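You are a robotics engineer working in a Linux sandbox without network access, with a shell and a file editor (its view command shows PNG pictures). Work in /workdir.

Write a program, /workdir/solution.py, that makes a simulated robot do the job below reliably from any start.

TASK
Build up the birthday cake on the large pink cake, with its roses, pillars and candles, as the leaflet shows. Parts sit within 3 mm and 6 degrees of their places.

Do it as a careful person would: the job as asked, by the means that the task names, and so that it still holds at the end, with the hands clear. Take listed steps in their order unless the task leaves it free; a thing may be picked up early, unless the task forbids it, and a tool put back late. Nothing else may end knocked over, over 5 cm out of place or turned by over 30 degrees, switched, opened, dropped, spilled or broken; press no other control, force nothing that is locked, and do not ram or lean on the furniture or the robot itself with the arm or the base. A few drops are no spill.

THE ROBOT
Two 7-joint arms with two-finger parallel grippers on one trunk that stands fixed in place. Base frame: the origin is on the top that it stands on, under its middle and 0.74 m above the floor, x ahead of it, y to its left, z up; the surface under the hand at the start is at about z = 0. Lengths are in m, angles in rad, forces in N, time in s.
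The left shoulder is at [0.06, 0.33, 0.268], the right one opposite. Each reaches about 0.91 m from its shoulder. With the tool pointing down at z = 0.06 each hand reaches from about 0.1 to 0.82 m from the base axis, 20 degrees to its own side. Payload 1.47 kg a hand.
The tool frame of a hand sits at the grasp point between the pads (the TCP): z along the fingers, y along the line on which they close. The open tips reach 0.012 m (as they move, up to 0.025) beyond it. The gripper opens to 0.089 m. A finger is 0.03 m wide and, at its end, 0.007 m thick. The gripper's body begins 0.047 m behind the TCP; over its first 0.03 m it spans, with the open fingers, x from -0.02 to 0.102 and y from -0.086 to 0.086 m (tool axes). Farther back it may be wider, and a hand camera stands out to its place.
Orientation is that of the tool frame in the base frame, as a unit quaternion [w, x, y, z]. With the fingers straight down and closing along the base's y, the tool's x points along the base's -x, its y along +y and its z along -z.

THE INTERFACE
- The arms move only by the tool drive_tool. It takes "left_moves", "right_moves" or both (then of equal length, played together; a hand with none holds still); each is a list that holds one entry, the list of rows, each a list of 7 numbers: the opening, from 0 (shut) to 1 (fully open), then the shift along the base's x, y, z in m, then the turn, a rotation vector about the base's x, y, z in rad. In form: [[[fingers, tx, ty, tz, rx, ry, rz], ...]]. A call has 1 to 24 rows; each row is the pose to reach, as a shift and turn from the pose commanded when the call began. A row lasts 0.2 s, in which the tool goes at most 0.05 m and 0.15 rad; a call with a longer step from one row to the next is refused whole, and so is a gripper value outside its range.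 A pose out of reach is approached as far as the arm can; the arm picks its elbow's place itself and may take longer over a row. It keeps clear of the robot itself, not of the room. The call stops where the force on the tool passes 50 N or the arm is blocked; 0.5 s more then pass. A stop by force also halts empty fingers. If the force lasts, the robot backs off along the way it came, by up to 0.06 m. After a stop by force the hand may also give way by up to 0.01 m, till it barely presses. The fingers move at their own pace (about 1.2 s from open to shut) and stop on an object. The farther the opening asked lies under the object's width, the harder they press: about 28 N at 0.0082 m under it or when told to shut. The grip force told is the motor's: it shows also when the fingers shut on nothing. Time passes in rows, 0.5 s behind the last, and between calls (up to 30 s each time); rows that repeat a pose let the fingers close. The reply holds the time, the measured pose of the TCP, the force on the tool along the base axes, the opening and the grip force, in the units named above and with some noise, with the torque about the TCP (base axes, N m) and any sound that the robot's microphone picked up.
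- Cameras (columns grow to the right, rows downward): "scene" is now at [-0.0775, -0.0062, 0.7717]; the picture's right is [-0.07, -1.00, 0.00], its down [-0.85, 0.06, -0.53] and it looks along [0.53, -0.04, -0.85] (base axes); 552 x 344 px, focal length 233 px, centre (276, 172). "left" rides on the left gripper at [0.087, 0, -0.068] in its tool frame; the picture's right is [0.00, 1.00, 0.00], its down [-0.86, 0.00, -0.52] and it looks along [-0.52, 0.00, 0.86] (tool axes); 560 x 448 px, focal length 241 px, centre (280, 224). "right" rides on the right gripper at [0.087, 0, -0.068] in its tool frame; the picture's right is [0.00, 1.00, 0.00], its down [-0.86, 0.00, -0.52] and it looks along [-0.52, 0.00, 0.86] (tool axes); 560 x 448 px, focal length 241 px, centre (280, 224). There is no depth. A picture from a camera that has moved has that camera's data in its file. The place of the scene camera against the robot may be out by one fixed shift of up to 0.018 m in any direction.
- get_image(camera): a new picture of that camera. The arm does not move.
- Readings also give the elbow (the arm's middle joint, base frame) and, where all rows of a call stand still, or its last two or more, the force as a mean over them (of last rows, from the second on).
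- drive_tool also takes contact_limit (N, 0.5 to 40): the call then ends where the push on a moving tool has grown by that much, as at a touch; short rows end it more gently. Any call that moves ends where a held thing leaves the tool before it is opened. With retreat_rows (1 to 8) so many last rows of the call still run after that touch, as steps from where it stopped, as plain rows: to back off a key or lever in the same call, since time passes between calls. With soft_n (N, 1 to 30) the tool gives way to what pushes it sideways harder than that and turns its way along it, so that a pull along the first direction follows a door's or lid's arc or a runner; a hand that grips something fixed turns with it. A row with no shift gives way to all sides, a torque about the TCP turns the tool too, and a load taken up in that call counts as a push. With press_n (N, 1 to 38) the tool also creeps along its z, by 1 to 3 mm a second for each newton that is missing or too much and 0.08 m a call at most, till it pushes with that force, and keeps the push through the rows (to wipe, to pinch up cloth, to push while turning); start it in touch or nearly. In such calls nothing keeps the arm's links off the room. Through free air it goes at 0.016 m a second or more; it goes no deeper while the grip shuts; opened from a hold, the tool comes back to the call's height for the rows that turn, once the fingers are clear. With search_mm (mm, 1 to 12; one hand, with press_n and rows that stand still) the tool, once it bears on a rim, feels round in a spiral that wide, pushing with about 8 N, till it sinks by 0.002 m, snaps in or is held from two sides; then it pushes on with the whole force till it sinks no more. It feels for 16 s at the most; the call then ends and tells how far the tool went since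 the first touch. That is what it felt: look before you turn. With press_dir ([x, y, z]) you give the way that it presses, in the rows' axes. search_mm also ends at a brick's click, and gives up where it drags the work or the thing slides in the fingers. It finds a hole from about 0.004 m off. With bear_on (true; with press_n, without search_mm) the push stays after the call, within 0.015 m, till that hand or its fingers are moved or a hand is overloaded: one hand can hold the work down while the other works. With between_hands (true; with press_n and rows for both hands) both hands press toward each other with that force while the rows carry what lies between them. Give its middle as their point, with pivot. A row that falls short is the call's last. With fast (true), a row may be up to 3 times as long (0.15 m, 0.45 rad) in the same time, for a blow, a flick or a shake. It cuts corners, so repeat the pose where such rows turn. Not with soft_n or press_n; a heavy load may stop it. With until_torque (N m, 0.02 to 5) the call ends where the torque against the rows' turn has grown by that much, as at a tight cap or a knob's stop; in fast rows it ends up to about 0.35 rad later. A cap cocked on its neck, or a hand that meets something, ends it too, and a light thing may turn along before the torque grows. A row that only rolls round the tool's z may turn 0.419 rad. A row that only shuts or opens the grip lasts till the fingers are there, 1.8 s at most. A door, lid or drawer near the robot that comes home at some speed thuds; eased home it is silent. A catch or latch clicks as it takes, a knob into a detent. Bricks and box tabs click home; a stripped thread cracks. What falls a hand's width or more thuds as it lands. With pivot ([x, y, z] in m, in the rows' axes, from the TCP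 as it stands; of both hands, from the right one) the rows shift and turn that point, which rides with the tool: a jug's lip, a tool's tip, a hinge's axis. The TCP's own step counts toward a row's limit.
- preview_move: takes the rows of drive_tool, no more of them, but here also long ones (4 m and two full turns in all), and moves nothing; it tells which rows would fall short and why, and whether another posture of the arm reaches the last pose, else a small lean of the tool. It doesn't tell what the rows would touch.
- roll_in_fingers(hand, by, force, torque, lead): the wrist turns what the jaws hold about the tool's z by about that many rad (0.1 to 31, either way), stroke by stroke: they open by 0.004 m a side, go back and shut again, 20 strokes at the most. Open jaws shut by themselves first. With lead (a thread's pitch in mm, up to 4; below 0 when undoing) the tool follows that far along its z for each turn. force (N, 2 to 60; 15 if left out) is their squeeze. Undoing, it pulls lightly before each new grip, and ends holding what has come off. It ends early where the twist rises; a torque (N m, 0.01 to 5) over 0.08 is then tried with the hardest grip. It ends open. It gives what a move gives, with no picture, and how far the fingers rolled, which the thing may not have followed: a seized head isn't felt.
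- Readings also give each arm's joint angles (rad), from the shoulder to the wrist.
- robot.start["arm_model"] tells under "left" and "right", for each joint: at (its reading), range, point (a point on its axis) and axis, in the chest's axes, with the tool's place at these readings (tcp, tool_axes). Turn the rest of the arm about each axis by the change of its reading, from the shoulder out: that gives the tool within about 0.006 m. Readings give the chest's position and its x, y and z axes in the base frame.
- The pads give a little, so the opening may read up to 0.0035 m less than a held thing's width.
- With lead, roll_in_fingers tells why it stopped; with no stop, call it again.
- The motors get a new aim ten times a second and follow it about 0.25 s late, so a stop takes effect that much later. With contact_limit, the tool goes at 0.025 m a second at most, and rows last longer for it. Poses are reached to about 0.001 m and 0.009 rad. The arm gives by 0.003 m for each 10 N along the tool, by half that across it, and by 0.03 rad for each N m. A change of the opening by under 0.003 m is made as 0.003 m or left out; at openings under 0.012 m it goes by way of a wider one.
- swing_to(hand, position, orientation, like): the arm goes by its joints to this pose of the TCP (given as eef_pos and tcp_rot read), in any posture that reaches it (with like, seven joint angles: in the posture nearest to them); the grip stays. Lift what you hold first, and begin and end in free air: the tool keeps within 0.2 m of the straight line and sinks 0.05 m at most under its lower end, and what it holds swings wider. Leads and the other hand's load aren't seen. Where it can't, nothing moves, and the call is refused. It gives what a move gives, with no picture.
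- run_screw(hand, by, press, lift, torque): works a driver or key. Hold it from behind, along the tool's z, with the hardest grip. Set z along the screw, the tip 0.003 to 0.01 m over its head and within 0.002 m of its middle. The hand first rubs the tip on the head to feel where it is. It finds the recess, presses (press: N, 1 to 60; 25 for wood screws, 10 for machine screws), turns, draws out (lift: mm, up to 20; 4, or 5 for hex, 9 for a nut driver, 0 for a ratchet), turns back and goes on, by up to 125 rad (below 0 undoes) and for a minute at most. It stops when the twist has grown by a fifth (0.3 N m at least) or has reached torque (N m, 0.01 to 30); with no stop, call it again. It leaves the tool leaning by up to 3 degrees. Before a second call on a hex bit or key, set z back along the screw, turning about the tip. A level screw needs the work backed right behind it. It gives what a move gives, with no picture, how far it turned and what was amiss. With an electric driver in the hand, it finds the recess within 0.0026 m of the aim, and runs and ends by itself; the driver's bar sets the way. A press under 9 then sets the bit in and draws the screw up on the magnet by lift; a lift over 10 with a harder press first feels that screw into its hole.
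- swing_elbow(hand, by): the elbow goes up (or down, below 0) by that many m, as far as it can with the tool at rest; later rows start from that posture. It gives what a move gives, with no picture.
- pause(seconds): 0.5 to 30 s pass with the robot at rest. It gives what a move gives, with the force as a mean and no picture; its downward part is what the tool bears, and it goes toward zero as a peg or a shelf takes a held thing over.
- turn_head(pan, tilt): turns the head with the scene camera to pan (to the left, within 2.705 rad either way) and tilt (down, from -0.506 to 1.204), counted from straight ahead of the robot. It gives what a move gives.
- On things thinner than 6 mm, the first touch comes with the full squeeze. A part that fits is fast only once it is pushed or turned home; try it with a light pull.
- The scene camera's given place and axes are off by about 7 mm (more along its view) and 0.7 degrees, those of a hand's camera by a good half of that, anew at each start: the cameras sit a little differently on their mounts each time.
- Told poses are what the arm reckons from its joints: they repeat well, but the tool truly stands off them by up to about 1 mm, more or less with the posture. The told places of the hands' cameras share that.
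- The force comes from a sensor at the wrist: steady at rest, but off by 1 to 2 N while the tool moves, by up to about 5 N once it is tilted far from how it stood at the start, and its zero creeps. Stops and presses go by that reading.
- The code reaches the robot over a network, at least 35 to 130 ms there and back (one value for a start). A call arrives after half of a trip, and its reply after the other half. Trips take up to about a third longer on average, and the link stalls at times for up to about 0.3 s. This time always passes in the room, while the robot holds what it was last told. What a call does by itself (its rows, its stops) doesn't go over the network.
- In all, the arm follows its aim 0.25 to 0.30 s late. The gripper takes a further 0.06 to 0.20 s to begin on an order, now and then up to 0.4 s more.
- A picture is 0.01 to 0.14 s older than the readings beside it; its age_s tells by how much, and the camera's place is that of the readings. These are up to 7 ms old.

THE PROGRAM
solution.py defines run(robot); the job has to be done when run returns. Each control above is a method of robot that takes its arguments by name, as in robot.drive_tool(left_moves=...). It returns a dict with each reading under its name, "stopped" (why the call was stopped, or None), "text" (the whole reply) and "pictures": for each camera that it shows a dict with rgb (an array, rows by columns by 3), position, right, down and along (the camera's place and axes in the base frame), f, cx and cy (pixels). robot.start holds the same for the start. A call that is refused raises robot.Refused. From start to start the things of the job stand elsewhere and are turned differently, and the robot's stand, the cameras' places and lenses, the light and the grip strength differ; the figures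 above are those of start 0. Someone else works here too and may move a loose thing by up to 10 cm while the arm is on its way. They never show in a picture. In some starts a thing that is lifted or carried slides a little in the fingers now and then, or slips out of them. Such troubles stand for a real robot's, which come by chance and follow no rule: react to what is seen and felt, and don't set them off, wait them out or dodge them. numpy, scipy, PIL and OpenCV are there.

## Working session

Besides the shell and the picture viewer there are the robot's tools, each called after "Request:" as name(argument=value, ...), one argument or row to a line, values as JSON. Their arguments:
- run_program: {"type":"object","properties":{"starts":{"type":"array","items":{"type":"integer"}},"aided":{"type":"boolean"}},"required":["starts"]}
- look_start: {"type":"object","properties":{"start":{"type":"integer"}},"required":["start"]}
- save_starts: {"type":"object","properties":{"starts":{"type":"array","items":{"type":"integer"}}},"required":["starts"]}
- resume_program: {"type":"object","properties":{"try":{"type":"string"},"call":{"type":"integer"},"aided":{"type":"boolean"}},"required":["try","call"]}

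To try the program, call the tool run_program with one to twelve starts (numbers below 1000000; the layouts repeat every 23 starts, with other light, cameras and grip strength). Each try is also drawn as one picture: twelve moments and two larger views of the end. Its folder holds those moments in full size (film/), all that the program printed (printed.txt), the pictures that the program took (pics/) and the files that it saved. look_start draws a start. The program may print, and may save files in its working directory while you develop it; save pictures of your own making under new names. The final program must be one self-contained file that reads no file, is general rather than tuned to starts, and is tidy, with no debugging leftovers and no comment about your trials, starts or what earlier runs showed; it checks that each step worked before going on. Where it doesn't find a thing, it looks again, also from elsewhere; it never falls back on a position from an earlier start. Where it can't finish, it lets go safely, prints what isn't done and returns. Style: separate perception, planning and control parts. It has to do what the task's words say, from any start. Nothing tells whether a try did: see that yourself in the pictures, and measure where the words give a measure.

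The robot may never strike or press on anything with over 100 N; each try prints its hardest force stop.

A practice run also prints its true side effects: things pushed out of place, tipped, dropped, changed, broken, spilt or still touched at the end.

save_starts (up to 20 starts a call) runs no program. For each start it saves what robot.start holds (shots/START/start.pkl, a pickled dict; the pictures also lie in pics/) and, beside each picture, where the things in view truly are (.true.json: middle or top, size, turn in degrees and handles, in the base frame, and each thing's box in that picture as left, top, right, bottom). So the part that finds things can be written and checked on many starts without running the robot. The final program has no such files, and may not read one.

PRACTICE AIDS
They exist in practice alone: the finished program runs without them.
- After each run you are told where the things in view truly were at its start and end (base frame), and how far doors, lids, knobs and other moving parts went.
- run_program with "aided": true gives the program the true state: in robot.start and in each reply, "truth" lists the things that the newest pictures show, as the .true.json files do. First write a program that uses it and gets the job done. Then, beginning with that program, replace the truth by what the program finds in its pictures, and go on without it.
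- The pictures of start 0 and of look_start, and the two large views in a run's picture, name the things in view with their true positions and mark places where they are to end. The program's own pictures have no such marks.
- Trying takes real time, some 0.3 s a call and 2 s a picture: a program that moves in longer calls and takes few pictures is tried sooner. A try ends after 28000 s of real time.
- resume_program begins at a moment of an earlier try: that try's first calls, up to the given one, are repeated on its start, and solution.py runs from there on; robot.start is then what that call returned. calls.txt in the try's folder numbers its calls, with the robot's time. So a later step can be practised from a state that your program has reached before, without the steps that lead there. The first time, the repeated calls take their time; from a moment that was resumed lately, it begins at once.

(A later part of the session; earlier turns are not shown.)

```bash
cd /workdir; cat src/g_parts.py src/m_plan.py
```

```text
# ======================================================================================
# Perception: the loose parts
# ======================================================================================

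SURE_FIT = 0.4
LOOK_ALIKE = {'yellow': 'gold', 'gold': 'yellow'}


class Outline:
    """Points on a shape's silhouette and on its face, for each angle between its axis and the eye.

    They are given in the shape's frame, turned so that the eye lies toward +x.
    """

    STEP, EDGE_POINTS, FACE_POINTS = np.radians(5), 48, 16

    def __init__(self, shape):
        self.palette = sorted(set(shape.colours))
        corners = np.vstack([[0, 0], np.c_[shape.depths, shape.radii], [shape.length, 0]])
        along = np.r_[0, np.cumsum(norm(np.diff(corners, axis=0)))]
        self.grain = along[-1] / 170
        marks = np.arange(0, along[-1], self.grain)
        depths, radii = (np.interp(marks, along, column) for column in corners.T)
        rings = radii[:, None, None] * circle(96) + depths[:, None, None] * UP
        rows = np.clip(np.searchsorted(along, marks) - 2, 0, len(shape.colours) - 1)
        colours = np.repeat([self.palette.index(shape.colours[row]) for row in rows], rings.shape[1])
        tables = [self.trace(rings, colours, tilt) for tilt in np.arange(0, np.pi + 0.01, self.STEP)]
        self.points, self.normals, self.colours, sizes = (np.array(table) for table in zip(*tables))
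        self.weights = np.repeat(sizes / sizes.mean(0), [self.EDGE_POINTS, self.FACE_POINTS], 1) / self.points.shape[1]

    def trace(self, rings, colours, tilt):
        axes, points = about(1, tilt), rings.reshape(-1, 3)
        flat = (rings @ axes)[..., :2] / self.grain * 2
        flat += 4 - flat.min((0, 1))
        front = np.full((flat.max((0, 1))[::-1] + 5).astype(int), -1, np.int32)
        for i in np.arange(len(rings) - 1)[::1 if tilt < np.pi / 2 else -1]:
            hull = cv2.convexHull(np.round(flat[i:i + 2].reshape(-1, 2)).astype(np.int32))
            cv2.fillConvexPoly(front, hull, int(i))
        mask = (front >= 0).astype(np.uint8)
        rim = max(cv2.findContours(mask, cv2.RETR_EXTERNAL, cv2.CHAIN_APPROX_NONE)[0], key=len)[:, 0]
        picks = np.linspace(0, len(rim), self.EDGE_POINTS, endpoint=False).astype(int)
        tangents = unit(rim[(picks + 4) % len(rim)] - rim[picks - 4])
        inside = np.argwhere(cv2.erode(mask, np.ones((5, 5))))[:, ::-1]
        spots = np.vstack([rim[picks], inside[np.linspace(0, len(inside) - 1, self.FACE_POINTS + 2).astype(int)[1:-1]]])
        ring = front[spots[:, 1], spots[:, 0]]
        nearest = ring * rings.shape[1] + norm(flat[ring] - spots[:, None]).argmin(1)
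        places = np.c_[(spots - flat[0, 0]) * self.grain / 2, points[nearest] @ axes[:, 2]] @ axes.T
        normals = np.c_[-tangents[:, 1], tangents[:, 0], np.zeros(len(picks))] @ axes.T
        return places, normals, colours[nearest], (cv2.arcLength(rim, True), mask.sum())

    def evidence(self, view, tops, axes, spread):
        """For each pose: the mean support (-1 to 1) that its points get from the view, and the share seen."""
        toward = view.eye - tops
        sides = np.round(angle_between(toward, axes) / self.STEP).astype(int)
        turned = np.swapaxes(axes_along(axes, toward), 1, 2)
        points = tops[:, None] + self.points[sides] @ turned
        outward = self.normals[sides] @ turned * (spread * norm(toward) / view.focal)[:, None, None]
        edge, face = np.split(points, [self.EDGE_POINTS], 1)
        inner, outer = np.split(sample(view.tints, view.project(np.hstack([edge - outward, face, edge + outward]))),
                                [points.shape[1]], 1)
        own = np.choose(self.colours[sides], [likeness(colour, inner) for colour in self.palette])
        edges = contrast(inner[:, :self.EDGE_POINTS], outer) * (1.1 + 0.9 * own[:, :self.EDGE_POINTS]) - 0.45
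        seen = view.sees(points) * self.weights[sides]
        return (np.hstack([edges, own[:, self.EDGE_POINTS:] - 0.6]) * seen).sum(1), seen.sum(1)


outline_of = functools.cache(Outline)


def sphere(count):
    """Directions spread evenly all round."""
    steps = np.arange(count) + 0.5
    return direction(steps * np.pi * (3 - 5 ** 0.5), np.arcsin(1 - 2 * steps / count))


class Fitter:
    """Fits a shape to several views. If platforms are given, it has to rest on them or on the table."""

    def __init__(self, shape, views, random, platforms=None):
        self.shape, self.views, self.random, self.platforms = shape, views, random, platforms

    def unrest(self, tops, axes):
        """How far each pose floats or sinks in, from 0 to 1; an upright part may stand in a hole."""
        if self.platforms is None or self.shape is PLATE:
            return 0
        rings = tops[:, None] + axes[:, None] * self.shape.depths[:, None]
        lowest = rings[..., 2] - self.shape.radii * norm(axes[:, :2])[:, None]
        floating = (lowest - level_under(rings, self.platforms)).min(1)
        sunk = (level_under(rings, self.platforms[:1]) - lowest).max(1)
        for solid in self.platforms[1:]:
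            inside = (0.5 * self.shape.radii - solid.distance(rings)).max(1)
            sunk = np.maximum(sunk, inside * ramp(axes[:, 2], -0.998, -0.99))
        miss = np.maximum(np.maximum(floating, sunk) - 0.5 * MM, 0)
        return miss / (miss + 4 * MM)

    def support(self, tops, axes, spread=1.0):
        """How well the views bear out each pose, and how much of it they show; both summed over the views."""
        total, seen = np.sum([outline_of(self.shape).evidence(view, tops, axes, spread) for view in self.views], 0)
        return total - 0.3 * len(self.views) * self.unrest(tops, axes), seen

    def refine(self, pose, shift, turn, stiffness=0.0, spread=1.0, rounds=12):
        """The best pose near the given one, its support, and its fit (about 0.5 for a true part, 0 for none).

        `shift` and `turn` tell how far off the pose may be, and `stiffness` how much it is to be trusted.
        """
        scale = np.r_[np.full(3, shift), np.broadcast_to(turn, 2)]

        def unpack(values):
            axes = unit(pose[:3, 2] + (values * scale)[..., 3:] @ pose[:3, :2].T)
            return pose[:3, 3] + (values * scale)[..., :3] + (pose[:3, 2] - axes) * self.shape.middle, axes

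        def score(values):
            return self.support(*unpack(values), spread)[0] - stiffness * np.log1p(norm(values) ** 2)

        top, axis = unpack(search(score, np.zeros(5), np.ones(5), self.random, rounds)[0])
        total, seen = self.support(top[None], axis[None], spread)
        return frame(axes_along(axis, pose[:3, 0]), top), total[0], total[0] / (seen[0] + 0.25 * len(self.views) ** 0.5)

    def any_way(self, spot):
        """The pose of a part whose middle lies near the spot, and its fit. Poses of easy rest are favoured."""
        shape, axes = self.shape, np.vstack([-UP, UP, sphere(260)])
        axes = axes[axes[:, 2] < {PLATE: -0.8, CANDLE: 0.3}.get(shape, 2)]
        depths = shape.middle + shape.length * (np.linspace(-0.3, 0.3, 5) if shape.length > 0.05 else np.zeros(1))
        tops = spot - axes * depths[:, None, None]
        scores = self.support(tops.reshape(-1, 3), np.tile(axes, (len(depths), 1)), 2.0)[0].reshape(tops.shape[:2])
        poses, scores = frame(axes_along(axes), tops[scores.argmax(0), range(len(axes))]), scores.max(0)
        rough = []
        while len(rough) < 4 and np.isfinite(scores.max()):
            best = scores.argmax()
            scores[angle_between(axes, axes[best]) < 0.9] = -np.inf
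            rough.append(self.refine(poses[best], 3 * MM, 0.2, spread=1.4, rounds=6))
        free = self.refine(max(rough, key=lambda entry: entry[1])[0], 1.5 * MM, 0.12)
        found = [(1.0, free)]
        for pose in poses[np.abs(axes[:, 2]) == 1]:
            found.append((1.15 if pose[2, 2] < 0 else 1.03, self.refine(pose, 3 * MM, 0, rounds=9)))
        if abs(free[0][2, 2]) < 0.3:
            flat = frame(axes_along(free[0][:3, 2] * [1, 1, 0], UP), free[0][:3, 3] + UP * free[0][2, 2] * shape.middle)
            found.append((1.1, self.refine(flat, 2 * MM, (0, 0.1), rounds=9)))
        pose, _, fit = max(found, key=lambda entry: entry[0] * entry[1][1])[1]
        return pose, fit


def nearest_views(views, spot, count=8):
    return sorted((view for view in views if view.sees(spot, 15 * MM)), key=lambda view: norm(view.eye - spot))[:count]


def coloured_spots(views, colour, cells, size, count):
    """The cells (x, y, z, 3) at which most views show a blob of the colour, best first."""
    votes = pooled(views, [likeness(colour, view.tints) for view in views], cells, 1.0)
    step = norm(cells[1, 0, 0] - cells[0, 0, 0])
    votes = ndimage.gaussian_filter(votes, size / step / 2, mode='constant')
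    peaks = np.argwhere((votes == ndimage.maximum_filter(votes, 1 + 2 * int(size / step + 0.5))) & (votes > 0.12))
    peaks = peaks[np.argsort(-votes[tuple(peaks.T)])[:count]]
    return cells[tuple(peaks.T)]


def find_parts(shape, views, cells, world, count, random):
    """Up to `count` parts of a shape that the world does not hold yet, as (fit, thing), best first."""
    colour, size = shape.colours[0], min(shape.radius, 25 * MM)
    alike = [solid for item in world.items for solid in item.solids_of(colour, LOOK_ALIKE.get(colour, colour))]
    views = [view.past(world.solids()).blind_to(alike) for view in views]
    found = []
    for spot in coloured_spots(views, colour, cells, size, 2 * count + 3):
        near = nearest_views(views, spot)
        if len(near) >= 2 and not any(fit > SURE_FIT and thing.distance(spot) < 0 for fit, thing in found):
            pose, fit = Fitter(shape, near, random, world.platforms(spot, 0.08)).any_way(spot)
            found.append((fit, Thing(shape, pose)))
    kept = []
    for fit, thing in sorted(found, key=lambda entry: -entry[0]):
        if min(item.distance(thing.middle) for item in world.items + [other for _, other in kept]) > 3 * MM:
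            kept.append((fit, thing))
    return kept


# ======================================================================================
# Planning: postures, routes and viewpoints
# ======================================================================================

JOINT_WEIGHTS = np.array([1.0, 1.0, 1.0, 1.0, 0.7, 0.7, 0.4])
ROUTE_GAP = 12 * MM


def camera_poses(mount, target, eyes, dips=(0.1, 0.4), rolls=12):
    """Tool poses (eyes, dips, rolls) that show the target from the eyes, `dip` above the picture's middle."""
    sight = axes_along(target - eyes)[:, None, None]
    spin = about(2, np.linspace(0, 2 * np.pi, rolls, endpoint=False))
    axes = sight @ spin @ about(0, -np.array(dips))[:, None]
    return frame(axes, eyes[:, None, None]) @ inverse(mount)


def strain(joints):
    """A cost for postures that lie near the wrist's limits or its singularity."""
    return (2 * np.maximum(np.abs(joints[..., [4, 6]]) - 1.9, 0).sum(-1)
            + 3 * np.maximum(0.45 - np.abs(joints[..., 5]), 0))


class Planner:
    """Finds postures and routes that keep the arms clear of the world and of each other."""

    def __init__(self, start, world):
        self.arms = {hand: Arm(start, hand) for hand in HANDS}
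        self.world = world
        self.random = np.random.default_rng(0)

    def clearance(self, hand, joints, body, rival=None, ignore=()):
        """The least gap for each posture (n, 7); `body` and `rival` are the hand's and the other arm's balls."""
        centres, radii = self.arms[hand].balls(joints, body)
        gaps = self.world.clearance(centres, radii, ignore)
        first_of_hand = len(Arm.BALL_RADII)
        own = self.apart(centres[:, first_of_hand:], radii[first_of_hand:], self.arms[hand].column)
        column = self.arms[OTHER[hand]].column
        other = self.apart(centres, radii, column if rival is None else np.vstack([column, rival]))
        return np.minimum(gaps, np.minimum(own, other))

    @staticmethod
    def apart(centres, radii, rival):
        """The least gap between each set of balls and the rival's; small balls are thinned out."""
        mine = (radii > 10 * MM) | (np.arange(len(radii)) % 3 == 0)
        rival = rival[(rival[:, 3] > 10 * MM) | (np.arange(len(rival)) % 3 == 0)]
        centres = centres[:, mine]
        squares = norm(centres)[..., None] ** 2 - 2 * centres @ rival[:, :3].T + norm(rival[:, :3]) ** 2
        return (np.sqrt(np.maximum(squares, 0)) - radii[mine, None] - rival[:, 3]).min((1, 2))

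    def occupied(self, hand, joints, body):
        """The balls (x, y, z, radius) of the arm in each of the postures, as one list."""
        centres, radii = self.arms[hand].balls(np.atleast_2d(joints), body)
        return np.c_[centres.reshape(-1, 3), np.tile(radii, len(centres))]

    def tracks(self, hand, paths):
        """For paths of poses (n, k, 4, 4): which can be followed, and with what joints (m, k, 7)."""
        joints, usable = self.arms[hand].postures(paths)
        joints, usable = np.swapaxes(joints, 1, 2), usable.all(1)
        usable &= np.abs(np.diff(joints, axis=2)).max((2, 3), initial=0) < 0.7
        return np.nonzero(usable)[0], joints[usable]

    def choose(self, hand, poses, costs, now, body, rival=None, gap=ROUTE_GAP + 5 * MM, tries=600):
        """The cheapest of the poses that can be taken with a gap all round: (cost, pose, joints) or None."""
        index, joints = self.tracks(hand, poses[:, None])
        joints = joints[:, 0]
        costs = costs[index] + 0.25 * norm((joints - now) * JOINT_WEIGHTS) + strain(joints)
        order = np.argsort(costs)[:tries]
        for batch in np.split(order, range(60, len(order), 60)) if len(order) else ():
            clear = batch[self.clearance(hand, joints[batch], body, rival) >= gap]
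            if len(clear):
                return costs[clear[0]], poses[index[clear[0]]], joints[clear[0]]
        return None

    def route(self, hand, start, goal, body, rival):
        """Postures to swing through from start to goal, found on a small lazy roadmap; None if there are none."""
        arm = self.arms[hand]
        ends = self.clearance(hand, np.array([start, goal]), body, rival)
        blends = start + np.array([0, 1, 0.5, 0.25, 0.75])[:, None] * (goal - start)
        lifts = np.outer([0.12, 0.3, 0.55], -arm.signs[1] * np.eye(7)[1])
        spread = self.random.normal(0, 1, (40, 7)) * [0.35, 0.2, 0, 0.3, 0.4, 0.4, 0.4]
        vias = np.vstack([(blends[:, None] + lifts).reshape(-1, 7), np.tile(blends, (8, 1)) + lifts[1] + spread])
        vias = np.clip(vias, arm.low + arm.LIMIT_MARGIN, arm.high - arm.LIMIT_MARGIN)
        tools = arm.forward(vias)[0]
        fit = (self.clearance(hand, vias, body, rival) > ROUTE_GAP) & (tools[:, 2, 3] < 0.62) & (tools[:, 0, 3] > 0.1)
        nodes = np.vstack([start, goal, vias[fit]])
        needs = np.r_[np.minimum(ends - 1 * MM, ROUTE_GAP), np.full(fit.sum(), ROUTE_GAP)]
        lengths = norm((nodes[:, None] - nodes) * JOINT_WEIGHTS) + 0.6
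        checked = set()
        while len(checked) < 90:
            steps = shortest_path(lengths)
            if steps is None:
                break
            fresh = [edge for edge in zip(steps, steps[1:]) if edge not in checked]
            if not fresh:
                return nodes[steps[1:]]
            a, b = fresh[0]
            checked.add((a, b))
            if not self.edge_is_clear(hand, nodes[a], nodes[b], needs[a], needs[b], body, rival):
                lengths[a, b] = lengths[b, a] = np.inf
        return None

    def edge_is_clear(self, hand, a, b, need_a, need_b, body, rival):
        """Whether the straight way between two postures keeps its gap; near the ends theirs will do."""
        sweep = np.abs(b - a) @ [0.6, 0.6, 0.4, 0.5, 0.25, 0.25, 0.11]
        share = np.linspace(0, 1, 3 + int(sweep / 0.02))
        need = np.minimum(ROUTE_GAP, np.minimum(need_a + 0.05 * sweep * share, need_b + 0.05 * sweep * (1 - share)))
        return (self.clearance(hand, a + share[:, None] * (b - a), body, rival) >= need).all()

    def is_direct(self, hand, a, b):
        """Whether the tool keeps as near the straight line between two postures as one swing has to."""
        tools = self.arms[hand].forward(np.linspace(a, b, 12))[0][:, :3, 3]
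        stray = norm(tools - np.linspace(tools[0], tools[-1], 12)).max()
        return stray < 0.15 and tools[:, 2].min() > min(tools[0, 2], tools[-1, 2]) - 0.035


class Coverage:
    """Picks views, one after the other, that show a patch of the table from several sides."""

    def __init__(self, planner, mounts, points, heights, blockers=()):
        self.planner, self.points, self.blockers = planner, points, blockers
        self.seen = []
        self.options = {}
        middle = points.mean(0)
        for hand in HANDS:
            targets = points[planner.random.integers(len(points), size=110)]
            eyes = targets + planner.random.normal(0, 0.07, targets.shape)
            eyes[:, 2] = planner.random.uniform(*heights, len(eyes))
            poses = np.concatenate([camera_poses(mounts[hand], target + (middle - target) * 0.15, eye[None], [0.3], 10)
                                    for target, eye in zip(targets, eyes)]).reshape(-1, 4, 4)
            places = poses[:, :3, 3]
            roomy = (places[:, 0] > 0.15) & (norm((places - planner.arms[OTHER[hand]].shoulder)[:, :2]) > 0.32)
            poses = poses[roomy & planner.arms[hand].postures(poses)[1].any(-1)]
            self.options[hand] = poses, *self.sight(poses @ mounts[hand])

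    def sight(self, cameras):
        """How well each camera shows each point past the fingers, and along which ray."""
        rays = self.points - cameras[:, None, :3, 3]
        local, distance, rays = rays @ cameras[:, :3, :3], norm(rays), unit(rays)
        across, down = np.moveaxis(local[..., :2] / np.maximum(local[..., 2:], 1e-3), -1, 0)
        shown = (down > -0.82) & (((np.abs(across) < 1.05) & (down < 0.14)) | ((np.abs(across) < 0.28) & (down < 0.6)))
        for solid in self.blockers:
            shown &= np.array([solid.hit(camera[:3, 3], ray) for camera, ray in zip(cameras, rays)]) > distance
        return shown * np.minimum(0.38 / distance, 1) ** 2 * ramp(-rays[..., 2], 0.4, 0.7), rays

    def note(self, camera):
        self.seen.append([x[0] for x in self.sight(camera[None])])

    def next_view(self, hand, now, body):
        """The best view for this hand, as Planner.choose gives it."""
        poses, gain, rays = self.options[hand]
        for earlier, earlier_rays in self.seen:
            alike = ramp(np.einsum('nmi,mi->nm', rays, earlier_rays), 0.85, 0.98)
            gain = gain * (1 - np.sqrt(earlier) * (0.45 + 0.5 * alike))
        far = np.maximum(norm(poses[:, :3, 3] - self.planner.arms[OTHER[hand]].shoulder), 0.1)
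        near = norm(poses[:, :3, 3] - self.planner.arms[hand].shoulder)
        return self.planner.choose(hand, poses, near / far * 0.5 - 5 * np.log(gain.mean(1) + 1e-4), now, body)


def shortest_path(lengths):
    """The nodes of the shortest way from node 0 to node 1, or None."""
    cost, before = lengths[0].copy(), np.zeros(len(lengths), int)
    for _ in range(3):
        through = cost[:, None] + lengths
        better = through.min(0) < cost
        before[better], cost[better] = through.argmin(0)[better], through.min(0)[better]
    steps = [1]
    while steps[-1] != 0:
        steps.append(int(before[steps[-1]]))
    return steps[::-1] if np.isfinite(cost[1]) else None
```

```bash
cd /workdir; cat src/n_grasp.py src/r_motion.py
```

```text
# ======================================================================================
# Planning: taking parts and putting them down
# ======================================================================================

LEAST_GAP = 1.3 * MM
STAND_OFF, LIFT, HOVER = 55 * MM, 45 * MM, 7 * MM
Move = collections.namedtuple('Move', 'cost hand hold opening tool joints')
Move.__doc__ = """A hand's pose at a part, the part's pose in the hand, and the posture in which the approach begins."""


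def spins(count):
    return frame(about(2, np.linspace(0, 2 * np.pi, count, endpoint=False)))


def backed(tools, distances):
    """The tool poses (n, 4, 4), drawn back along the fingers by each of the distances."""
    return tools[:, None] @ frame(origin=-np.outer(distances, UP))


def raised(poses, heights):
    return shifted(poses[:, None], np.outer(heights, UP))


@functools.cache
def holds_of(shape):
    """Ways to pinch a shape: its poses in the tool frame, the widths between the pads, and their costs."""
    pitch, depth, across, inset = grid(np.radians(np.arange(-140, 141, 10)), shape.grips,
                                       np.array([-9, 0, 9]) * MM, np.array([4.5, 8, 13]) * MM).T
    widths = np.round(2 * shape.radius_at(depth), 4)
    tips, axes = finger_reach(widths), about(1, pitch)
    holds = frame(axes, np.c_[across, 0 * across, tips - inset] - axes[..., 2] * depth[:, None])
    levels = np.linspace(0, shape.length, 73)
    line = transform(holds, np.outer(levels, UP))
    within = np.minimum(PAD_HALF_WIDTH - np.abs(line[..., 0]), tips[:, None] - line[..., 2])
    excess = 2 * shape.radius_at(levels) - widths[:, None]
    bearing = np.where(np.abs(excess) < 1.2 * MM, np.clip(within, 0, 7 * MM), 0)
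    costs = 0.6 * ramp(bearing.max(1), 7 * MM, 4 * MM) + 0.4 * ramp(bearing.sum(1) * levels[1], 6e-5, 1e-5)
    costs += 0.6 * ramp(widths, 0.6 * shape.radius_at(shape.grips[0]) * 2, 0)
    usable = ~((within > -3 * MM) & (excess > 1.5 * MM)).any(1) & (line[..., 2].min(1) > -28 * MM)
    return holds[usable], widths[usable], costs[usable]


def release_opening(shape):
    return 2 * shape.radius_at(shape.grips).max() + 9 * MM


class Handling:
    """Chooses how to take a part so that it can also be put where it has to go."""

    def __init__(self, planner):
        self.planner, self.world = planner, planner.world

    def rate(self, hand, paths, openings, costs, ignore=(), most=2500):
        """Which paths (n, k, 4, 4) the hand can follow, cheapest first: indices, joints (m, k, 7) and costs.

        A path's first pose is its tightest.
        """
        lowest = transform(paths[:, 0], hand_balls(openings.min())[::6, :3])[..., 2].min(1)
        index = np.flatnonzero((paths[:, 0, 2, 2] < 0.1) & (lowest > 0))
        index = index[self.planner.arms[hand].postures(paths[index, 0])[1].any(-1)]
        kept, joints = self.planner.tracks(hand, paths[index])
        index = index[kept]
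        costs = costs[index] + strain(joints).max(1) + 0.5 * (1 + paths[index, 0, 2, 2])
        gaps = np.full(len(index), World.ROOM)
        for step in range(paths.shape[1]):
            for opening in np.unique(openings[index]):
                rows = openings[index] == opening
                body = hand_balls(opening)
                gaps[rows] = np.minimum(gaps[rows], self.planner.clearance(hand, joints[rows, step], body, None, ignore))
            total = costs + 2 * ramp(gaps, 4 * MM, LEAST_GAP) + 0.8 * ramp(gaps, 10 * MM, 3 * MM)
            order = np.argsort(total)
            order = order[gaps[order] >= LEAST_GAP][:most]
            index, joints, gaps, costs, total = (values[order] for values in (index, joints, gaps, costs, total))
        return index, joints, total

    def picks(self, hand, thing):
        """For each hold in which the hand can take the thing, the best move; keyed by the hold's number."""
        holds, widths, costs = holds_of(thing.shape)
        number, spin, slack = grid(range(len(holds)), range(24), [0, 1]).T
        tools = thing.pose @ spins(24)[spin] @ inverse(holds)[number]
        openings = widths[number] + np.array([6.5, 15])[slack] * MM
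        paths = backed(tools, [0, 12 * MM, 28 * MM, STAND_OFF])
        moves = {}
        for i, joints, cost in zip(*self.rate(hand, paths, openings, costs[number])):
            if number[i] not in moves and self.planner.arms[hand].postures(shifted(tools[i], UP * LIFT))[1].any():
                moves[number[i]] = Move(cost, hand, holds[number[i]], openings[i], tools[i], joints[-1])
        return moves

    def puts(self, hand, thing, holds, goals, costs, rise):
        """For each of the holds, the best move that brings the thing down to one of the goals, or None."""
        number, goal = grid(range(len(holds)), range(len(goals))).T
        tools = goals[goal] @ inverse(holds)[number]
        openings = np.full(len(tools), release_opening(thing.shape))
        moves = [None] * len(holds)
        paths = raised(tools, [0, rise / 3, rise])
        for i, joints, cost in zip(*self.rate(hand, paths, openings, costs[goal], [thing])):
            moves[number[i]] = moves[number[i]] or Move(cost, hand, holds[number[i]], openings[i], tools[i], joints[-1])
        return moves

    def insertions(self, hand, thing, holds, seat, turns=spins(24)):
        """Moves into the seat: all the way if there is room for the fingers, else far enough to stand."""
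        entry = thing.shape.length - thing.shape.shoulder
        shorts = np.array([0, entry - 11 * MM] if entry > 15 * MM else [0])
        goals = raised(seat @ turns, shorts).reshape(-1, 4, 4)
        return self.puts(hand, thing, holds, goals, np.tile(0.9 * (shorts > 0), len(turns)), entry + LIFT)

    def layings(self, hand, thing, holds, spots):
        """Moves that lay the thing at one of the spots, pointing away from the arm so that it is easy to take."""
        outward = azimuth_of(spots - self.planner.arms[hand].shoulder)
        spot, swing, side = grid(range(len(spots)), [-0.7, 0, 0.7], [0, np.pi]).T
        spot = spot.astype(int)
        axes = direction(outward[spot] + swing)
        middles = spots[spot] + UP * (thing.shape.radius + 1.5 * MM)
        goals = frame(axes_along(axes, UP) @ about(2, side), middles - axes * thing.shape.length / 2)
        return self.puts(hand, thing, holds, goals, 0.3 * np.abs(swing), LIFT)

    def free_spots(self, hand, board, thing, count=8):
        """Roomy places on the mat or just beside it that suit the hand, best first."""
        spots = transform(board, grid(np.arange(-0.38, 0.39, 0.02), np.arange(-0.22, 0.11, 0.02), [0]))
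        mat = self.world.platforms(board[:3, 3], 0)[0]
        edge = mat.distance(spots * [1, 1, 0] + mat.centre * UP * 2.01)
        level = np.stack([level_under(spots + 0.04 * way, [mat]) for way in circle(8)])
        spots = (spots * [1, 1, 0] + level[0, :, None] * UP)[np.ptp(level, axis=0) == 0]
        room = np.min([solid.distance(spots + 0.02 * UP) for solid in self.world.solids([thing]) if solid is not mat], 0)
        span = norm((spots - self.planner.arms[hand].shoulder)[:, :2])
        costs = ramp(room, 0.09, 0.04) + 3 * np.abs(span - 0.55) + 10 * (room < 0.045)
        chosen = []
        while len(chosen) < count:
            chosen.append(spots[costs.argmin()])
            costs = costs + 2 * ramp(norm(spots - chosen[-1]), 0.06, 0)
        return np.array(chosen)

    def paired(self, thing, onward, most=50):
        """The cheapest pick, by either hand, after which `onward(hand, holds)` finds a move; or None."""
        pairs = []
        for hand in HANDS:
            picks = list(self.picks(hand, thing).values())
            picks.sort(key=lambda move: move.cost + 0.8 * angle_between(move.hold[:3, 2], UP))
            for batch in (picks[:most], picks[most:4 * most]):
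                puts = onward(hand, np.array([move.hold for move in batch])) if batch else []
                pairs += [(pick.cost + put.cost, pick, put) for pick, put in zip(batch, puts) if put]
                if any(puts):
                    break
        return min(pairs, key=lambda pair: pair[0], default=None)


# ======================================================================================
# Control: moving the arms
# ======================================================================================

class Setback(Exception):
    """A step did not work out; the job may try it another way."""


class Arms:
    """Moves the two arms and keeps their latest readings."""

    def __init__(self, robot, planner):
        self.robot, self.planner, self.reading = robot, planner, robot.start
        self.rested = False
        self.asked = {hand: WIDEST for hand in HANDS}
        self.load = {hand: np.zeros((0, 4)) for hand in HANDS}
        self.mounts = {hand: MOUNT for hand in HANDS}

    def pose(self, hand):
        turn = Rotation.from_quat(np.roll(self.reading[hand + '_tcp_rot'], -1))
        return frame(turn.as_matrix(), self.reading[hand + '_eef_pos'])

    def joints(self, hand):
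        return np.array(self.reading[hand + '_joint angles'])

    def opening(self, hand):
        return float(self.reading[hand + '_opening'])

    def force(self, hand):
        return np.array(self.reading.get(hand + '_mean force', self.reading[hand + '_force']))

    def body(self, hand):
        """The hand and what it holds, as balls in the tool frame."""
        return np.vstack([hand_balls(self.opening(hand)), self.load[hand]])

    def occupied(self, hand):
        return self.planner.occupied(hand, self.joints(hand), self.body(hand))

    def picture(self, hand):
        """A picture from a hand, or from the head for None, once the arms have come to rest."""
        if not self.rested:
            self.rest()
        camera = hand or 'scene'
        view = View(self.robot.get_image(camera=camera)['pictures'][camera], hand)
        if hand:
            view.tool = frame(view.pose[:3, :3] @ MOUNT[:3, :3].T, self.pose(hand)[:3, 3])
            view.pose = view.tool @ self.mounts[hand]
        for side in HANDS:
            view.robot += self.planner.arms[side].solids(self.joints(side), self.pose(side), self.opening(side))
        return view

    def rest(self):
        self.reading, self.rested = self.robot.pause(seconds=0.5), True

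    def drive(self, paths, **options):
        """Takes each hand through its poses, one to a row; tells whether it was stopped on the way."""
        moves = {}
        for hand, poses in paths.items():
            now = self.pose(hand)
            turns = rotation_vector(poses[:, :3, :3] @ now[:3, :3].T)
            grip = np.full(len(poses), self.asked[hand] / WIDEST)
            moves[hand + '_moves'] = [np.c_[grip, poses[:, :3, 3] - now[:3, 3], turns].tolist()]
        self.reading, self.rested = self.robot.drive_tool(**moves, **options), False
        return bool(self.reading['stopped'])

    def line(self, hand, goal, rows, rests=0):
        """Evenly spaced poses from the hand's pose to the goal, which is then repeated."""
        now = self.pose(hand)
        share = np.minimum(np.arange(1, rows + rests + 1) / rows, 1)[:, None]
        axes = rotation(share * rotation_vector(goal[:3, :3] @ now[:3, :3].T)) @ now[:3, :3]
        return frame(axes, now[:3, 3] + share * (goal[:3, 3] - now[:3, 3]))

    def rows_to(self, hand, goal, pace):
        now = self.pose(hand)
        turn = norm(rotation_vector(goal[:3, :3] @ now[:3, :3].T))
        return int(np.clip(np.ceil(max(norm(goal[:3, 3] - now[:3, 3]) / pace, turn / 0.1)), 1, 21))

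    def slide(self, hand, goal, pace=25 * MM, rests=0, **options):
        """Moves the tool along a straight line; tells whether it was stopped on the way."""
        return self.drive({hand: self.line(hand, goal, self.rows_to(hand, goal, pace), rests)}, **options)

    def grip(self, hand, opening):
        """Drives the fingers to an opening and returns the one that they reach."""
        self.asked[hand] = opening
        self.drive({hand: self.pose(hand)[None]})
        return self.opening(hand)

    def swing(self, hand, joints, pose=None, splits=3):
        """Goes straight through the joints' space, in halves where the tool would stray too far."""
        now = self.joints(hand)
        if pose is None:
            pose = self.planner.arms[hand].forward(joints[None])[0][0]
        if not splits or self.planner.is_direct(hand, now, joints):
            turn = np.roll(Rotation.from_matrix(pose[:3, :3]).as_quat(), 1)
            self.rested = False
            try:
                self.reading = self.robot.swing_to(hand=hand, position=pose[:3, 3].tolist(),
                                                   orientation=turn.tolist(), like=joints.tolist())
            except self.robot.Refused as refusal:
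                if not splits:
                    raise Setback(f'the {hand} arm cannot swing there: {refusal}') from refusal
            else:
                if self.reading['stopped']:
                    raise Setback(f'the {hand} arm was stopped: {self.reading["stopped"]}')
                return
        self.swing(hand, (now + joints) / 2, None, splits - 1)
        self.swing(hand, joints, pose, splits - 1)

    def go(self, hand, pose, joints, may_shift_other=True):
        """Takes the hand to a pose in free air, moving the other arm aside if it is in the way."""
        body, other = self.body(hand), OTHER[hand]
        rival = self.occupied(other)
        route = None
        if self.planner.clearance(hand, joints[None], body, rival)[0] > ROUTE_GAP / 2:
            route = self.planner.route(hand, self.joints(hand), joints, body, rival)
        if route is None and may_shift_other:
            self.step_aside(other, self.planner.occupied(hand, np.linspace(self.joints(hand), joints, 4), body))
            route = self.planner.route(hand, self.joints(hand), joints, body, self.occupied(other))
        if route is None:
            raise Setback(f'no free way for the {hand} arm')
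        for via in route[:-1]:
            self.swing(hand, via)
        self.swing(hand, joints, pose)

    def step_aside(self, hand, keep_off):
        """Parks the hand, fingers down, well away from the given balls."""
        arm = self.planner.arms[hand]
        outward = np.sign(arm.shoulder[1])
        swivel, span, height, yaw = grid(np.arange(0, 1.3, 0.2), [0.35, 0.45], [0.33, 0.42], [-1, 0, 1]).T
        places = arm.shoulder * [1, 1, 0] + direction(outward * swivel) * span[:, None] + height[:, None] * UP
        poses = upright(places, outward * swivel + yaw)
        found = self.planner.choose(hand, poses, np.zeros(len(poses)), self.joints(hand), self.body(hand),
                                    keep_off + [0, 0, 0, 0.05])
        if found is None:
            raise Setback(f'no place to park the {hand} arm')
        self.go(hand, *found[1:], may_shift_other=False)
```

```bash
cd /workdir; for f in tmp/build.sh tmp/devlog.py tmp/exp_survey.py tmp/load.py tmp/t13.py tmp/all.sh tmp/fake.py tmp/t10.py; do echo "### $f"; cat $f; done; ls runs
```

```text
### tmp/build.sh
#!/bin/bash
# usage: build.sh [extra files]  -> solution.py
cd /workdir; cat src/[a-x]_*.py "$@" > solution.py; python3 -m py_compile solution.py && wc -l solution.py
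### tmp/devlog.py
import pickle, time
_LOG = open('log.txt', 'a', buffering=1)
def log(*a):
    with np.printoptions(precision=4, suppress=True, linewidth=200):
        print(*a, file=_LOG)
class Spy:
    """dev only: logs every call"""
    def __init__(s, robot):
        s.r = robot; s.start = robot.start; s.Refused = robot.Refused; s.n = 0; s.t0 = time.time(); s.truth = None; s.cpu = time.process_time()
    def __getattr__(s, name):
        f = getattr(s.r, name)
        def call(**kw):
            s.n += 1; cpu = time.process_time() - s.cpu
            try: o = f(**kw)
            except s.Refused as e:
                log(f'#{s.n}', name, 'REFUSED', e); s.n -= 1; raise
            s.cpu = time.process_time()
            s.truth = o.get('truth', s.truth)
            hs = [h for h in HANDS if kw.get('hand') == h or h + '_moves' in kw]
            txt = f'   #{s.n} {name} rt={time.time()-s.t0:.0f} cpu={cpu:.1f} t={o.get("clock")} ' + ' '.join(f'{k}={v}' for k, v in kw.items() if k not in ('left_moves','right_moves','position','orientation','like','hand'))
            for h in hs:
                if name == 'drive_tool': txt += f' {h} n={len(kw[h+"_moves"][0])} d={np.round(np.array(kw[h+"_moves"][0][-1][1:4])*1000,1)}'
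                if name == 'swing_to': txt += f' {h} err={np.round((np.array(o[h+"_eef_pos"])-kw["position"])*1000,1)} dq={np.abs(np.array(o[h+"_joint angles"])-kw["like"]).max():.2f}'
                txt += f' p={o[h+"_eef_pos"]} F={o.get(h+"_mean force",o[h+"_force"])} w={o[h+"_opening"]} q={np.round(o[h+"_joint angles"],2).tolist()}'
            if o.get('stopped'): txt += ' STOPPED ' + str(o['stopped'])
            odd = {k: v for k, v in o.items() if not k.startswith(('left_','right_','chest','head','truth','text','pictures','clock','stopped','arm_model')) and 'allow' not in k}
            if odd: txt += ' ' + str(odd)
            log(txt); return o
        return call
### tmp/exp_survey.py
def pack(v, **kw):
    d = dict(vars(v)); d['robot'] = [(type(s).__name__, s.pose, s.half if isinstance(s, Box) else s.reach) for s in v.robot]; d.update(kw); return d
def run(robot):
    robot = Spy(robot)
    world = World(); planner = Planner(robot.start, world); arms = Arms(robot, planner)
    mat, fit = find_mat(View(robot.start['pictures']['scene']))
    log('mat', mat[:3, 3], fit)
    data = {'start': robot.start, 'mat': mat, 'views': []}
    world.floor = 0.255
    def snap(h, tag):
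        v = arms.picture(h); data['views'].append(pack(v, tag=tag, truth=robot.truth))
        if h: log('pic', tag, (v.tool[:3, 3] - arms.pose(h)[:3, 3]) * 1000, rotation_vector(v.tool[:3, :3] @ arms.pose(h)[:3, :3].T))
        return v
    def visit(hands, target, eye, tag, spread=0.05, roll=None):
        offs = grid(*[np.arange(-2, 3) * spread] * 2, [0, 0.04, 0.1, 0.16])
        for h in hands:
            poses = camera_poses(MOUNT, target, eye + offs)
            costs = (norm(offs) * 8)[:, None, None] + 0 * poses[..., 0, 0]
            if roll is not None: costs = costs + 2 * angle_between(poses[..., :3, 0], direction(roll))
            f = planner.choose(h, poses.reshape(-1, 4, 4), costs.ravel(), arms.joints(h), arms.body(h))
        try:
            arms.go(h, *f[1:]); snap(h, tag)
        except Setback as e: log('SETBACK', e)
    points = transform(mat, grid(np.arange(-0.52, 0.53, 0.04), np.arange(-0.24, 0.25, 0.04), [0.01]))
    points = points[np.min([norm((points - planner.arms[h].shoulder)[:, :2]) for h in HANDS], 0) > 0.1]
    cover = Coverage(planner, arms.mounts, points, (0.34, 0.45))
    for i in range(10):
        found = {h: cover.next_view(h, arms.joints(h), arms.body(h)) for h in HANDS}
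        h = min((h for h in HANDS if found[h]), key=lambda h: found[h][0])
        log('view', h, found[h][0])
        try:
            arms.go(h, *found[h][1:]); snap(h, 'survey')
        except Setback as e: log('SETBACK', e)
        cover.note(found[h][1] @ MOUNT)
    T = [t for d in data['views'] for t in d['truth'] if 'large' in t['name']][-1]
    c = np.array([*T['centre'][:2], 0.087])
    for h in HANDS:
        az = azimuth_of(c - planner.arms[h].shoulder)
        for k, (a, r) in enumerate([(-1.7, 0.12), (0, 0.03), (1.7, 0.12)]):
            visit([h], c, c + direction(az + a) * r + UP * 0.25, 'calib', 0.02, az + a)
    arms.step_aside('right', arms.occupied('left'))
    snap(None, 'scene')
    pickle.dump(data, open('data.pkl', 'wb'))
### tmp/load.py
import glob,pickle,time,sys,json
exec(''.join(open(f).read() for f in sorted(glob.glob('/workdir/src/[a-x]_*.py'))))
np.set_printoptions(precision=4,suppress=True,linewidth=170)
sys.path.insert(0,'/workdir/tmp')
from tile import tile
from geo import truth
def start(s): return pickle.load(open(f'/workdir/shots/{s}/start.pkl','rb'))
def data(path):
    d=pickle.load(open(path,'rb')); V=[]
    for x in d['views']:
        v=View.__new__(View); v.__dict__.update(x); V.append(v); v.tints=tints_of(v.rgb)
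        v.robot=[Box(p,h) if n=='Box' else Ball(p[:3,3],h) for n,p,h in v.robot] if isinstance(v.robot,list) else []
    d['views']=V; return d
def bgr(v): return np.ascontiguousarray(v.rgb[:,:,::-1])
SURV={int(p.split('start')[1].split('/')[0]):p for p in glob.glob('/workdir/runs/011_start*/data.pkl')}
def alltruth(d,s=None):
    T={}
    for v in d['views']:
        for t in v.truth or []: T[(t['name'],tuple(t['centre']))]=t
    return list(T.values())
def readtool(v):
    i=0 if v.hand=='left' else 1; n=len(v.robot)//2
    return v.robot[i*n+17].pose@inverse(hand_boxes(0.0888)[0][0].pose)
def calibrated(s):
    import os
    d=data(SURV[s]); V=[v for v in d['views'] if v.hand]; f=f'/workdir/tmp/cal{s}.pkl'
    for v in V: v.tool=frame(v.tool[:3,:3],readtool(v)[:3,3])
    if not os.path.exists(f):
        S=[v.past() for v in V]
        pose,m,ok=calibrate(S,find_pink_disc(S,d['mat']))
        for v in V: v.pose=v.tool@m[v.hand]
        if not first_hole_is_red([v.past() for v in V],pose): pose=pose@frame(about(2,np.pi))
        pickle.dump((pose,m),open(f,'wb'))
    d['cake'],d['mounts']=pickle.load(open(f,'rb'))
    for v in V: v.pose=v.tool@d['mounts'][v.hand]
    d['hand']=V; d['scenes']=[View(d['start']['pictures']['scene']),d['views'][-1]]; d['truth']=alltruth(d)
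    return d

def laid(s):
    d=calibrated(s); board,lf,casts=pickle.load(open(f'/workdir/tmp/lay{s}.pkl','rb'))
    for v in d['hand']: v.tints=v.tints-casts[v.hand].astype(np.float32)
    w=World(); w.floor=0; w.add(board_at(board)); w.add(leaflet_at(lf)); w.add(Thing(BIG_CAKE,d['cake']))
    c=transform(board,STAND_PLACE[None])[0]*[1,1,0]+UP*0.093
    sp,fit=match_holes([v.past() for v in d['hand']],SMALL_CAKE,upright(c),0.02,np.radians(np.arange(0,90,1.0)))
    w.add(Thing(SMALL_CAKE,sp)); d.update(world=w,board=board,leaflet=lf,small=sp,smallfit=fit); return d
KEY={'red rose':'red sugar','yellow rose':'yellow sugar','pillar':'pillar','holder':'holder','candle':'twist','plate':'separator'}
def centre(t): return t.point((0.039 if t.shape is PLATE else t.shape.length)/2)
def match(t,T):
    c=centre(t); T=[x for x in T if KEY[t.name] in x['name']]
    if not T: return None,np.ones(3),0
    x=min(T,key=lambda x:norm(c-x['centre'])); return x,c-x['centre'],np.degrees(angle_between(t.axis,-UP))-x['tilt']
def draw(im,v,t,col=(255,0,255),k=1,o=(0,0)):
    ol=outline_of(t.shape); tw=v.eye-t.top; i=int(round(angle_between(tw,t.axis)/ol.STEP))
    for p in v.project(t.top+ol.points[i,:48]@axes_along(t.axis,tw).T): cv2.circle(im,tuple(np.round(((p-o+.5)*k-.5)*16).astype(int)),12,col,-1,cv2.LINE_AA,4)
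def crop(v,t,half=None,out=150,extra=()):
    p=v.project(t.point(t.shape.length/2)); half=half or int(max(t.shape.length*.75,t.shape.radius*1.3)*v.focal/norm(v.eye-t.top)); o=np.round(p).astype(int)-half; k=out/(2*half)
    M=np.array([[k,0,-o[0]*k+(k-1)/2],[0,k,-o[1]*k+(k-1)/2]],float); im=cv2.warpAffine(bgr(v),M,(out,out),flags=cv2.INTER_CUBIC)
    draw(im,v,t,k=k,o=o)
    for e in extra: draw(im,v,e,(0,255,0),k,o)
    return im
### tmp/t13.py
exec(open('/workdir/tmp/load.py').read())
SH={s.name:s for s in (PLATE,*ROSES.values(),CANDLE,PILLAR,HOLDER,BIG_CAKE,SMALL_CAKE)}
def desc(m): return f'{m.hand[0]} b{np.degrees(np.arctan2(m.hold[0,2],m.hold[2,2])):.0f} t{np.degrees(angle_between(m.tool[:3,2],-UP)):.0f} w{m.opening*1000:.0f} c{m.cost:.1f}'
for s in map(int,sys.argv[1:]):
    d=laid(s); w=d['world']; P=[Thing(SH[n],p) for n,p in pickle.load(open(f'tmp/parts{s}.pkl','rb'))][2:21]
    for t in P: w.add(t)
    pl=Planner(d['start'],w); H=Handling(pl); cake=d['cake']; small=w.things()[1]; out=[]; t00=time.time()
    seats={'red rose':[0,2,4],'yellow rose':[1,3,5],'pillar':[6,7,8,9]}
    seats={k:[cake@frame(origin=BIG_CAKE.holes[i]-UP*SH[k].shoulder) for i in v] for k,v in seats.items()}
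    seats['plate']=[cake@frame(origin=-UP*.08)]; sp=cake@frame(origin=-UP*.11)
    seats['holder']=[sp@frame(origin=h-UP*.015) for h in SMALL_CAKE.holes]; seats['candle']=[sp@frame(origin=h-UP*.06) for h in SMALL_CAKE.holes]
    for name in ('red rose','yellow rose','pillar','plate','holder','candle'):
        if name=='holder': small.place(sp)
        todo=[t for t in P if t.name==name]
        for seat in sorted(seats[name],key=lambda p:-p[0,3]):
            for t in todo:
                r=H.paired(t,lambda h,holds:H.insertions(h,t,holds,seat))
                if r: break
            tag=''
            if not r:
                for t in todo:
                    r=H.paired(t,lambda h,holds:H.layings(h,t,holds,H.free_spots(h,d['board'],t))); tag='LAY '
                    if r: break
            tilt=np.degrees(angle_between(t.axis,-UP))
            if not r: out.append(f'{name[:3]}{P.index(t)}/{tilt:.0f} NONE')
            elif tag or r[0]>4.5: out.append(f'{name[:3]}{P.index(t)}/{tilt:.0f} {tag}{desc(r[1])} > c{r[2].cost:.1f}')
            todo.remove(t); t.place(seat)
    print(s,f'{time.time()-t00:.0f}s',' | '.join(out),flush=True)
### tmp/all.sh
cd /workdir; export OMP_NUM_THREADS=1 OPENBLAS_NUM_THREADS=1; (python3 $1 0 1 2 3 4 6 > tmp/o1.txt 2>&1 & python3 $1 7 9 11 13 18 19 > tmp/o2.txt 2>&1; wait); cat tmp/o1.txt tmp/o2.txt
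### tmp/fake.py
# kinematic stand-in for the robot, for dry runs of the planner
import numpy as np, pickle, sys
from scipy.spatial.transform import Rotation
class Refused(Exception): pass
class Fake:
    Refused=Refused
    def __init__(s,st,ns):
        s.start=pickle.load(open(f'/workdir/shots/{st}/start.pkl','rb')); s.o=dict(s.start); s.ns=ns; s.st=st
        s.arms={h:ns['Arm'](s.start,h) for h in ('left','right')}
        from geo import truth
        s.o['truth']=truth(st)
    def set(s,h,q,T=None):
        if T is None: T=s.arms[h].forward(np.array([q]))[0][0]
        s.o=dict(s.o); s.o[h+'_joint angles']=list(q); s.o[h+'_eef_pos']=np.round(T[:3,3],4).tolist(); s.o[h+'_tcp_rot']=np.roll(Rotation.from_matrix(T[:3,:3]).as_quat(),1).tolist()
    def swing_to(s,hand,position,orientation,like):
        s.o['clock']+=1.05+1.05*np.abs(np.array(like)-s.o[hand+'_joint angles']).max(); s.set(hand,like); return s.o
    def get_image(s,camera): return s.o
    def pause(s,seconds): return s.o
### tmp/t10.py
exec(open('/workdir/tmp/load.py').read())
for s in map(int,sys.argv[1:]):
    d=laid(s); w=d['world']; V=d['hand']; rnd=np.random.default_rng(0)
    U,W,Z=np.arange(-.56,.56,.005),np.arange(-.3,.3,.005),np.arange(.005,.07,.005)
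    cells=transform(frame(about(2,azimuth_of(d['board'][:3,0])),d['board'][:3,3]*[1,1,0]),grid(U,W,Z)).reshape(len(U),len(W),len(Z),3)
    line=f'{s}:'; idx=0; X=[]
    for sh,n in ((PLATE,1),(ROSES['red'],3),(ROSES['yellow'],3),(CANDLE,4),(PILLAR,4),(HOLDER,4)):
        t0=time.time(); F=find_parts(sh,V,cells,w,n,rnd); bad=[]; hit=0
        for f,t in F[:n]:
            x,e,a=match(t,d['truth']); w.add(t); hit+=norm(e)<.02
            if norm(e)<.02 and (norm(e)>.003 or abs(a)>6): bad.append(f'#{idx}[{norm(e)*1000:.0f} {a:.0f}/{x["tilt"]}]')
            idx+=1
        X+=[t for f,t in F[n:n+1] if sh is PILLAR]
        miss=len([x for x in d['truth'] if KEY[sh.name] in x['name']])-hit
        line+=f' |{sh.name[:3]} {F[:n][-1][0]:.2f}>{F[n][0] if len(F)>n else 0:.2f} '+' '.join(bad)+(f' MISS{miss}' if miss else '')
    print(line)
    pickle.dump([(t.name,t.pose) for t in w.things()+X],open(f'tmp/parts{s}.pkl','wb'))
002_start1
003_start0
004_start0
005_start0
006_start0
007_start0
008_start0
009_start0
010_start0
010_start2
010_start7
011_start0
011_start1
011_start11
011_start13
011_start18
011_start19
011_start2
011_start3
011_start4
011_start6
011_start7
011_start9
```

View /workdir/start0/pics/000_scene.png

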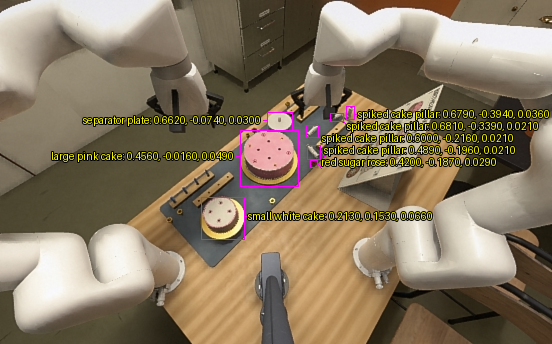

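```bash
cd /workdir; export OMP_NUM_THREADS=1 OPENBLAS_NUM_THREADS=1; (python3 -m cProfile -s tottime tmp/t13.py 1 2>&1 | head -32 | cut -c1-150) & (python3 tmp/t13.py 9 > tmp/o2.txt 2>&1); wait; cat tmp/o2.txt
```

```text
1 126s red3/180 NONE
         6548921 function calls (6530396 primitive calls) in 127.318 seconds

   Ordered by: internal time

   ncalls  tottime  percall  cumtime  percall filename:lineno(function)
    51627   48.721    0.001   48.721    0.001 {method 'reduce' of 'numpy.ufunc' objects}
      431   22.777    0.053  104.641    0.243 <string>:512(clearance)
    14929   14.602    0.001   74.206    0.005 <string>:121(distance)
   211905    9.886    0.000    9.886    0.000 {built-in method numpy._core._multiarray_umath.c_einsum}
     3913    6.000    0.002   10.708    0.003 <string>:277(postures)
     4126    5.367    0.001    5.367    0.001 <string>:160(excess)
      862    5.005    0.006    5.766    0.007 <string>:1057(apart)
   141019    2.913    0.000    3.119    0.000 <string>:58(about)
   211905    2.761    0.000   12.845    0.000 <string>:25(norm)
     9623    1.477    0.000    1.494    0.000 <string>:97(transform)
    29514    1.110    0.000    1.137    0.000 shape_base.py:380(stack)
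     8877    0.600    0.000    0.600    0.000 {method 'nonzero' of 'numpy.ndarray' objects}
      433    0.569    0.001    0.806    0.002 <string>:265(forward)
    10803    0.537    0.000    4.468    0.000 <string>:180(excess)
      431    0.449    0.001    2.370    0.005 <string>:303(balls)
   121651    0.278    0.000    0.278    0.000 _methods.py:98(_clip)
       74    0.219    0.003  123.411    1.668 <string>:1240(rate)
   160921    0.196    0.000    0.196    0.000 {built-in method numpy.zeros}
    27327    0.148    0.000    0.213    0.000 function_base.py:26(linspace)
      436    0.147    0.000    0.151    0.000 <string>:52(rotation)
    35218    0.140    0.000    0.140    0.000 <string>:44(azimuth_of)
       40    0.123    0.003    0.124    0.003 <string>:1202(backed)
  1059525    0.120    0.000    0.120    0.000 einsumfunc.py:1049(_einsum_dispatcher)
    21957    0.117    0.000    0.168    0.000 _stride_tricks_impl.py:340(_broadcast_to)
   121651    0.115    0.000    0.523    0.000 fromnumeric.py:2241(clip)
       40    0.113    0.003   98.763    2.469 <string>:1263(picks)
9 123s pil13/78 NONE
```

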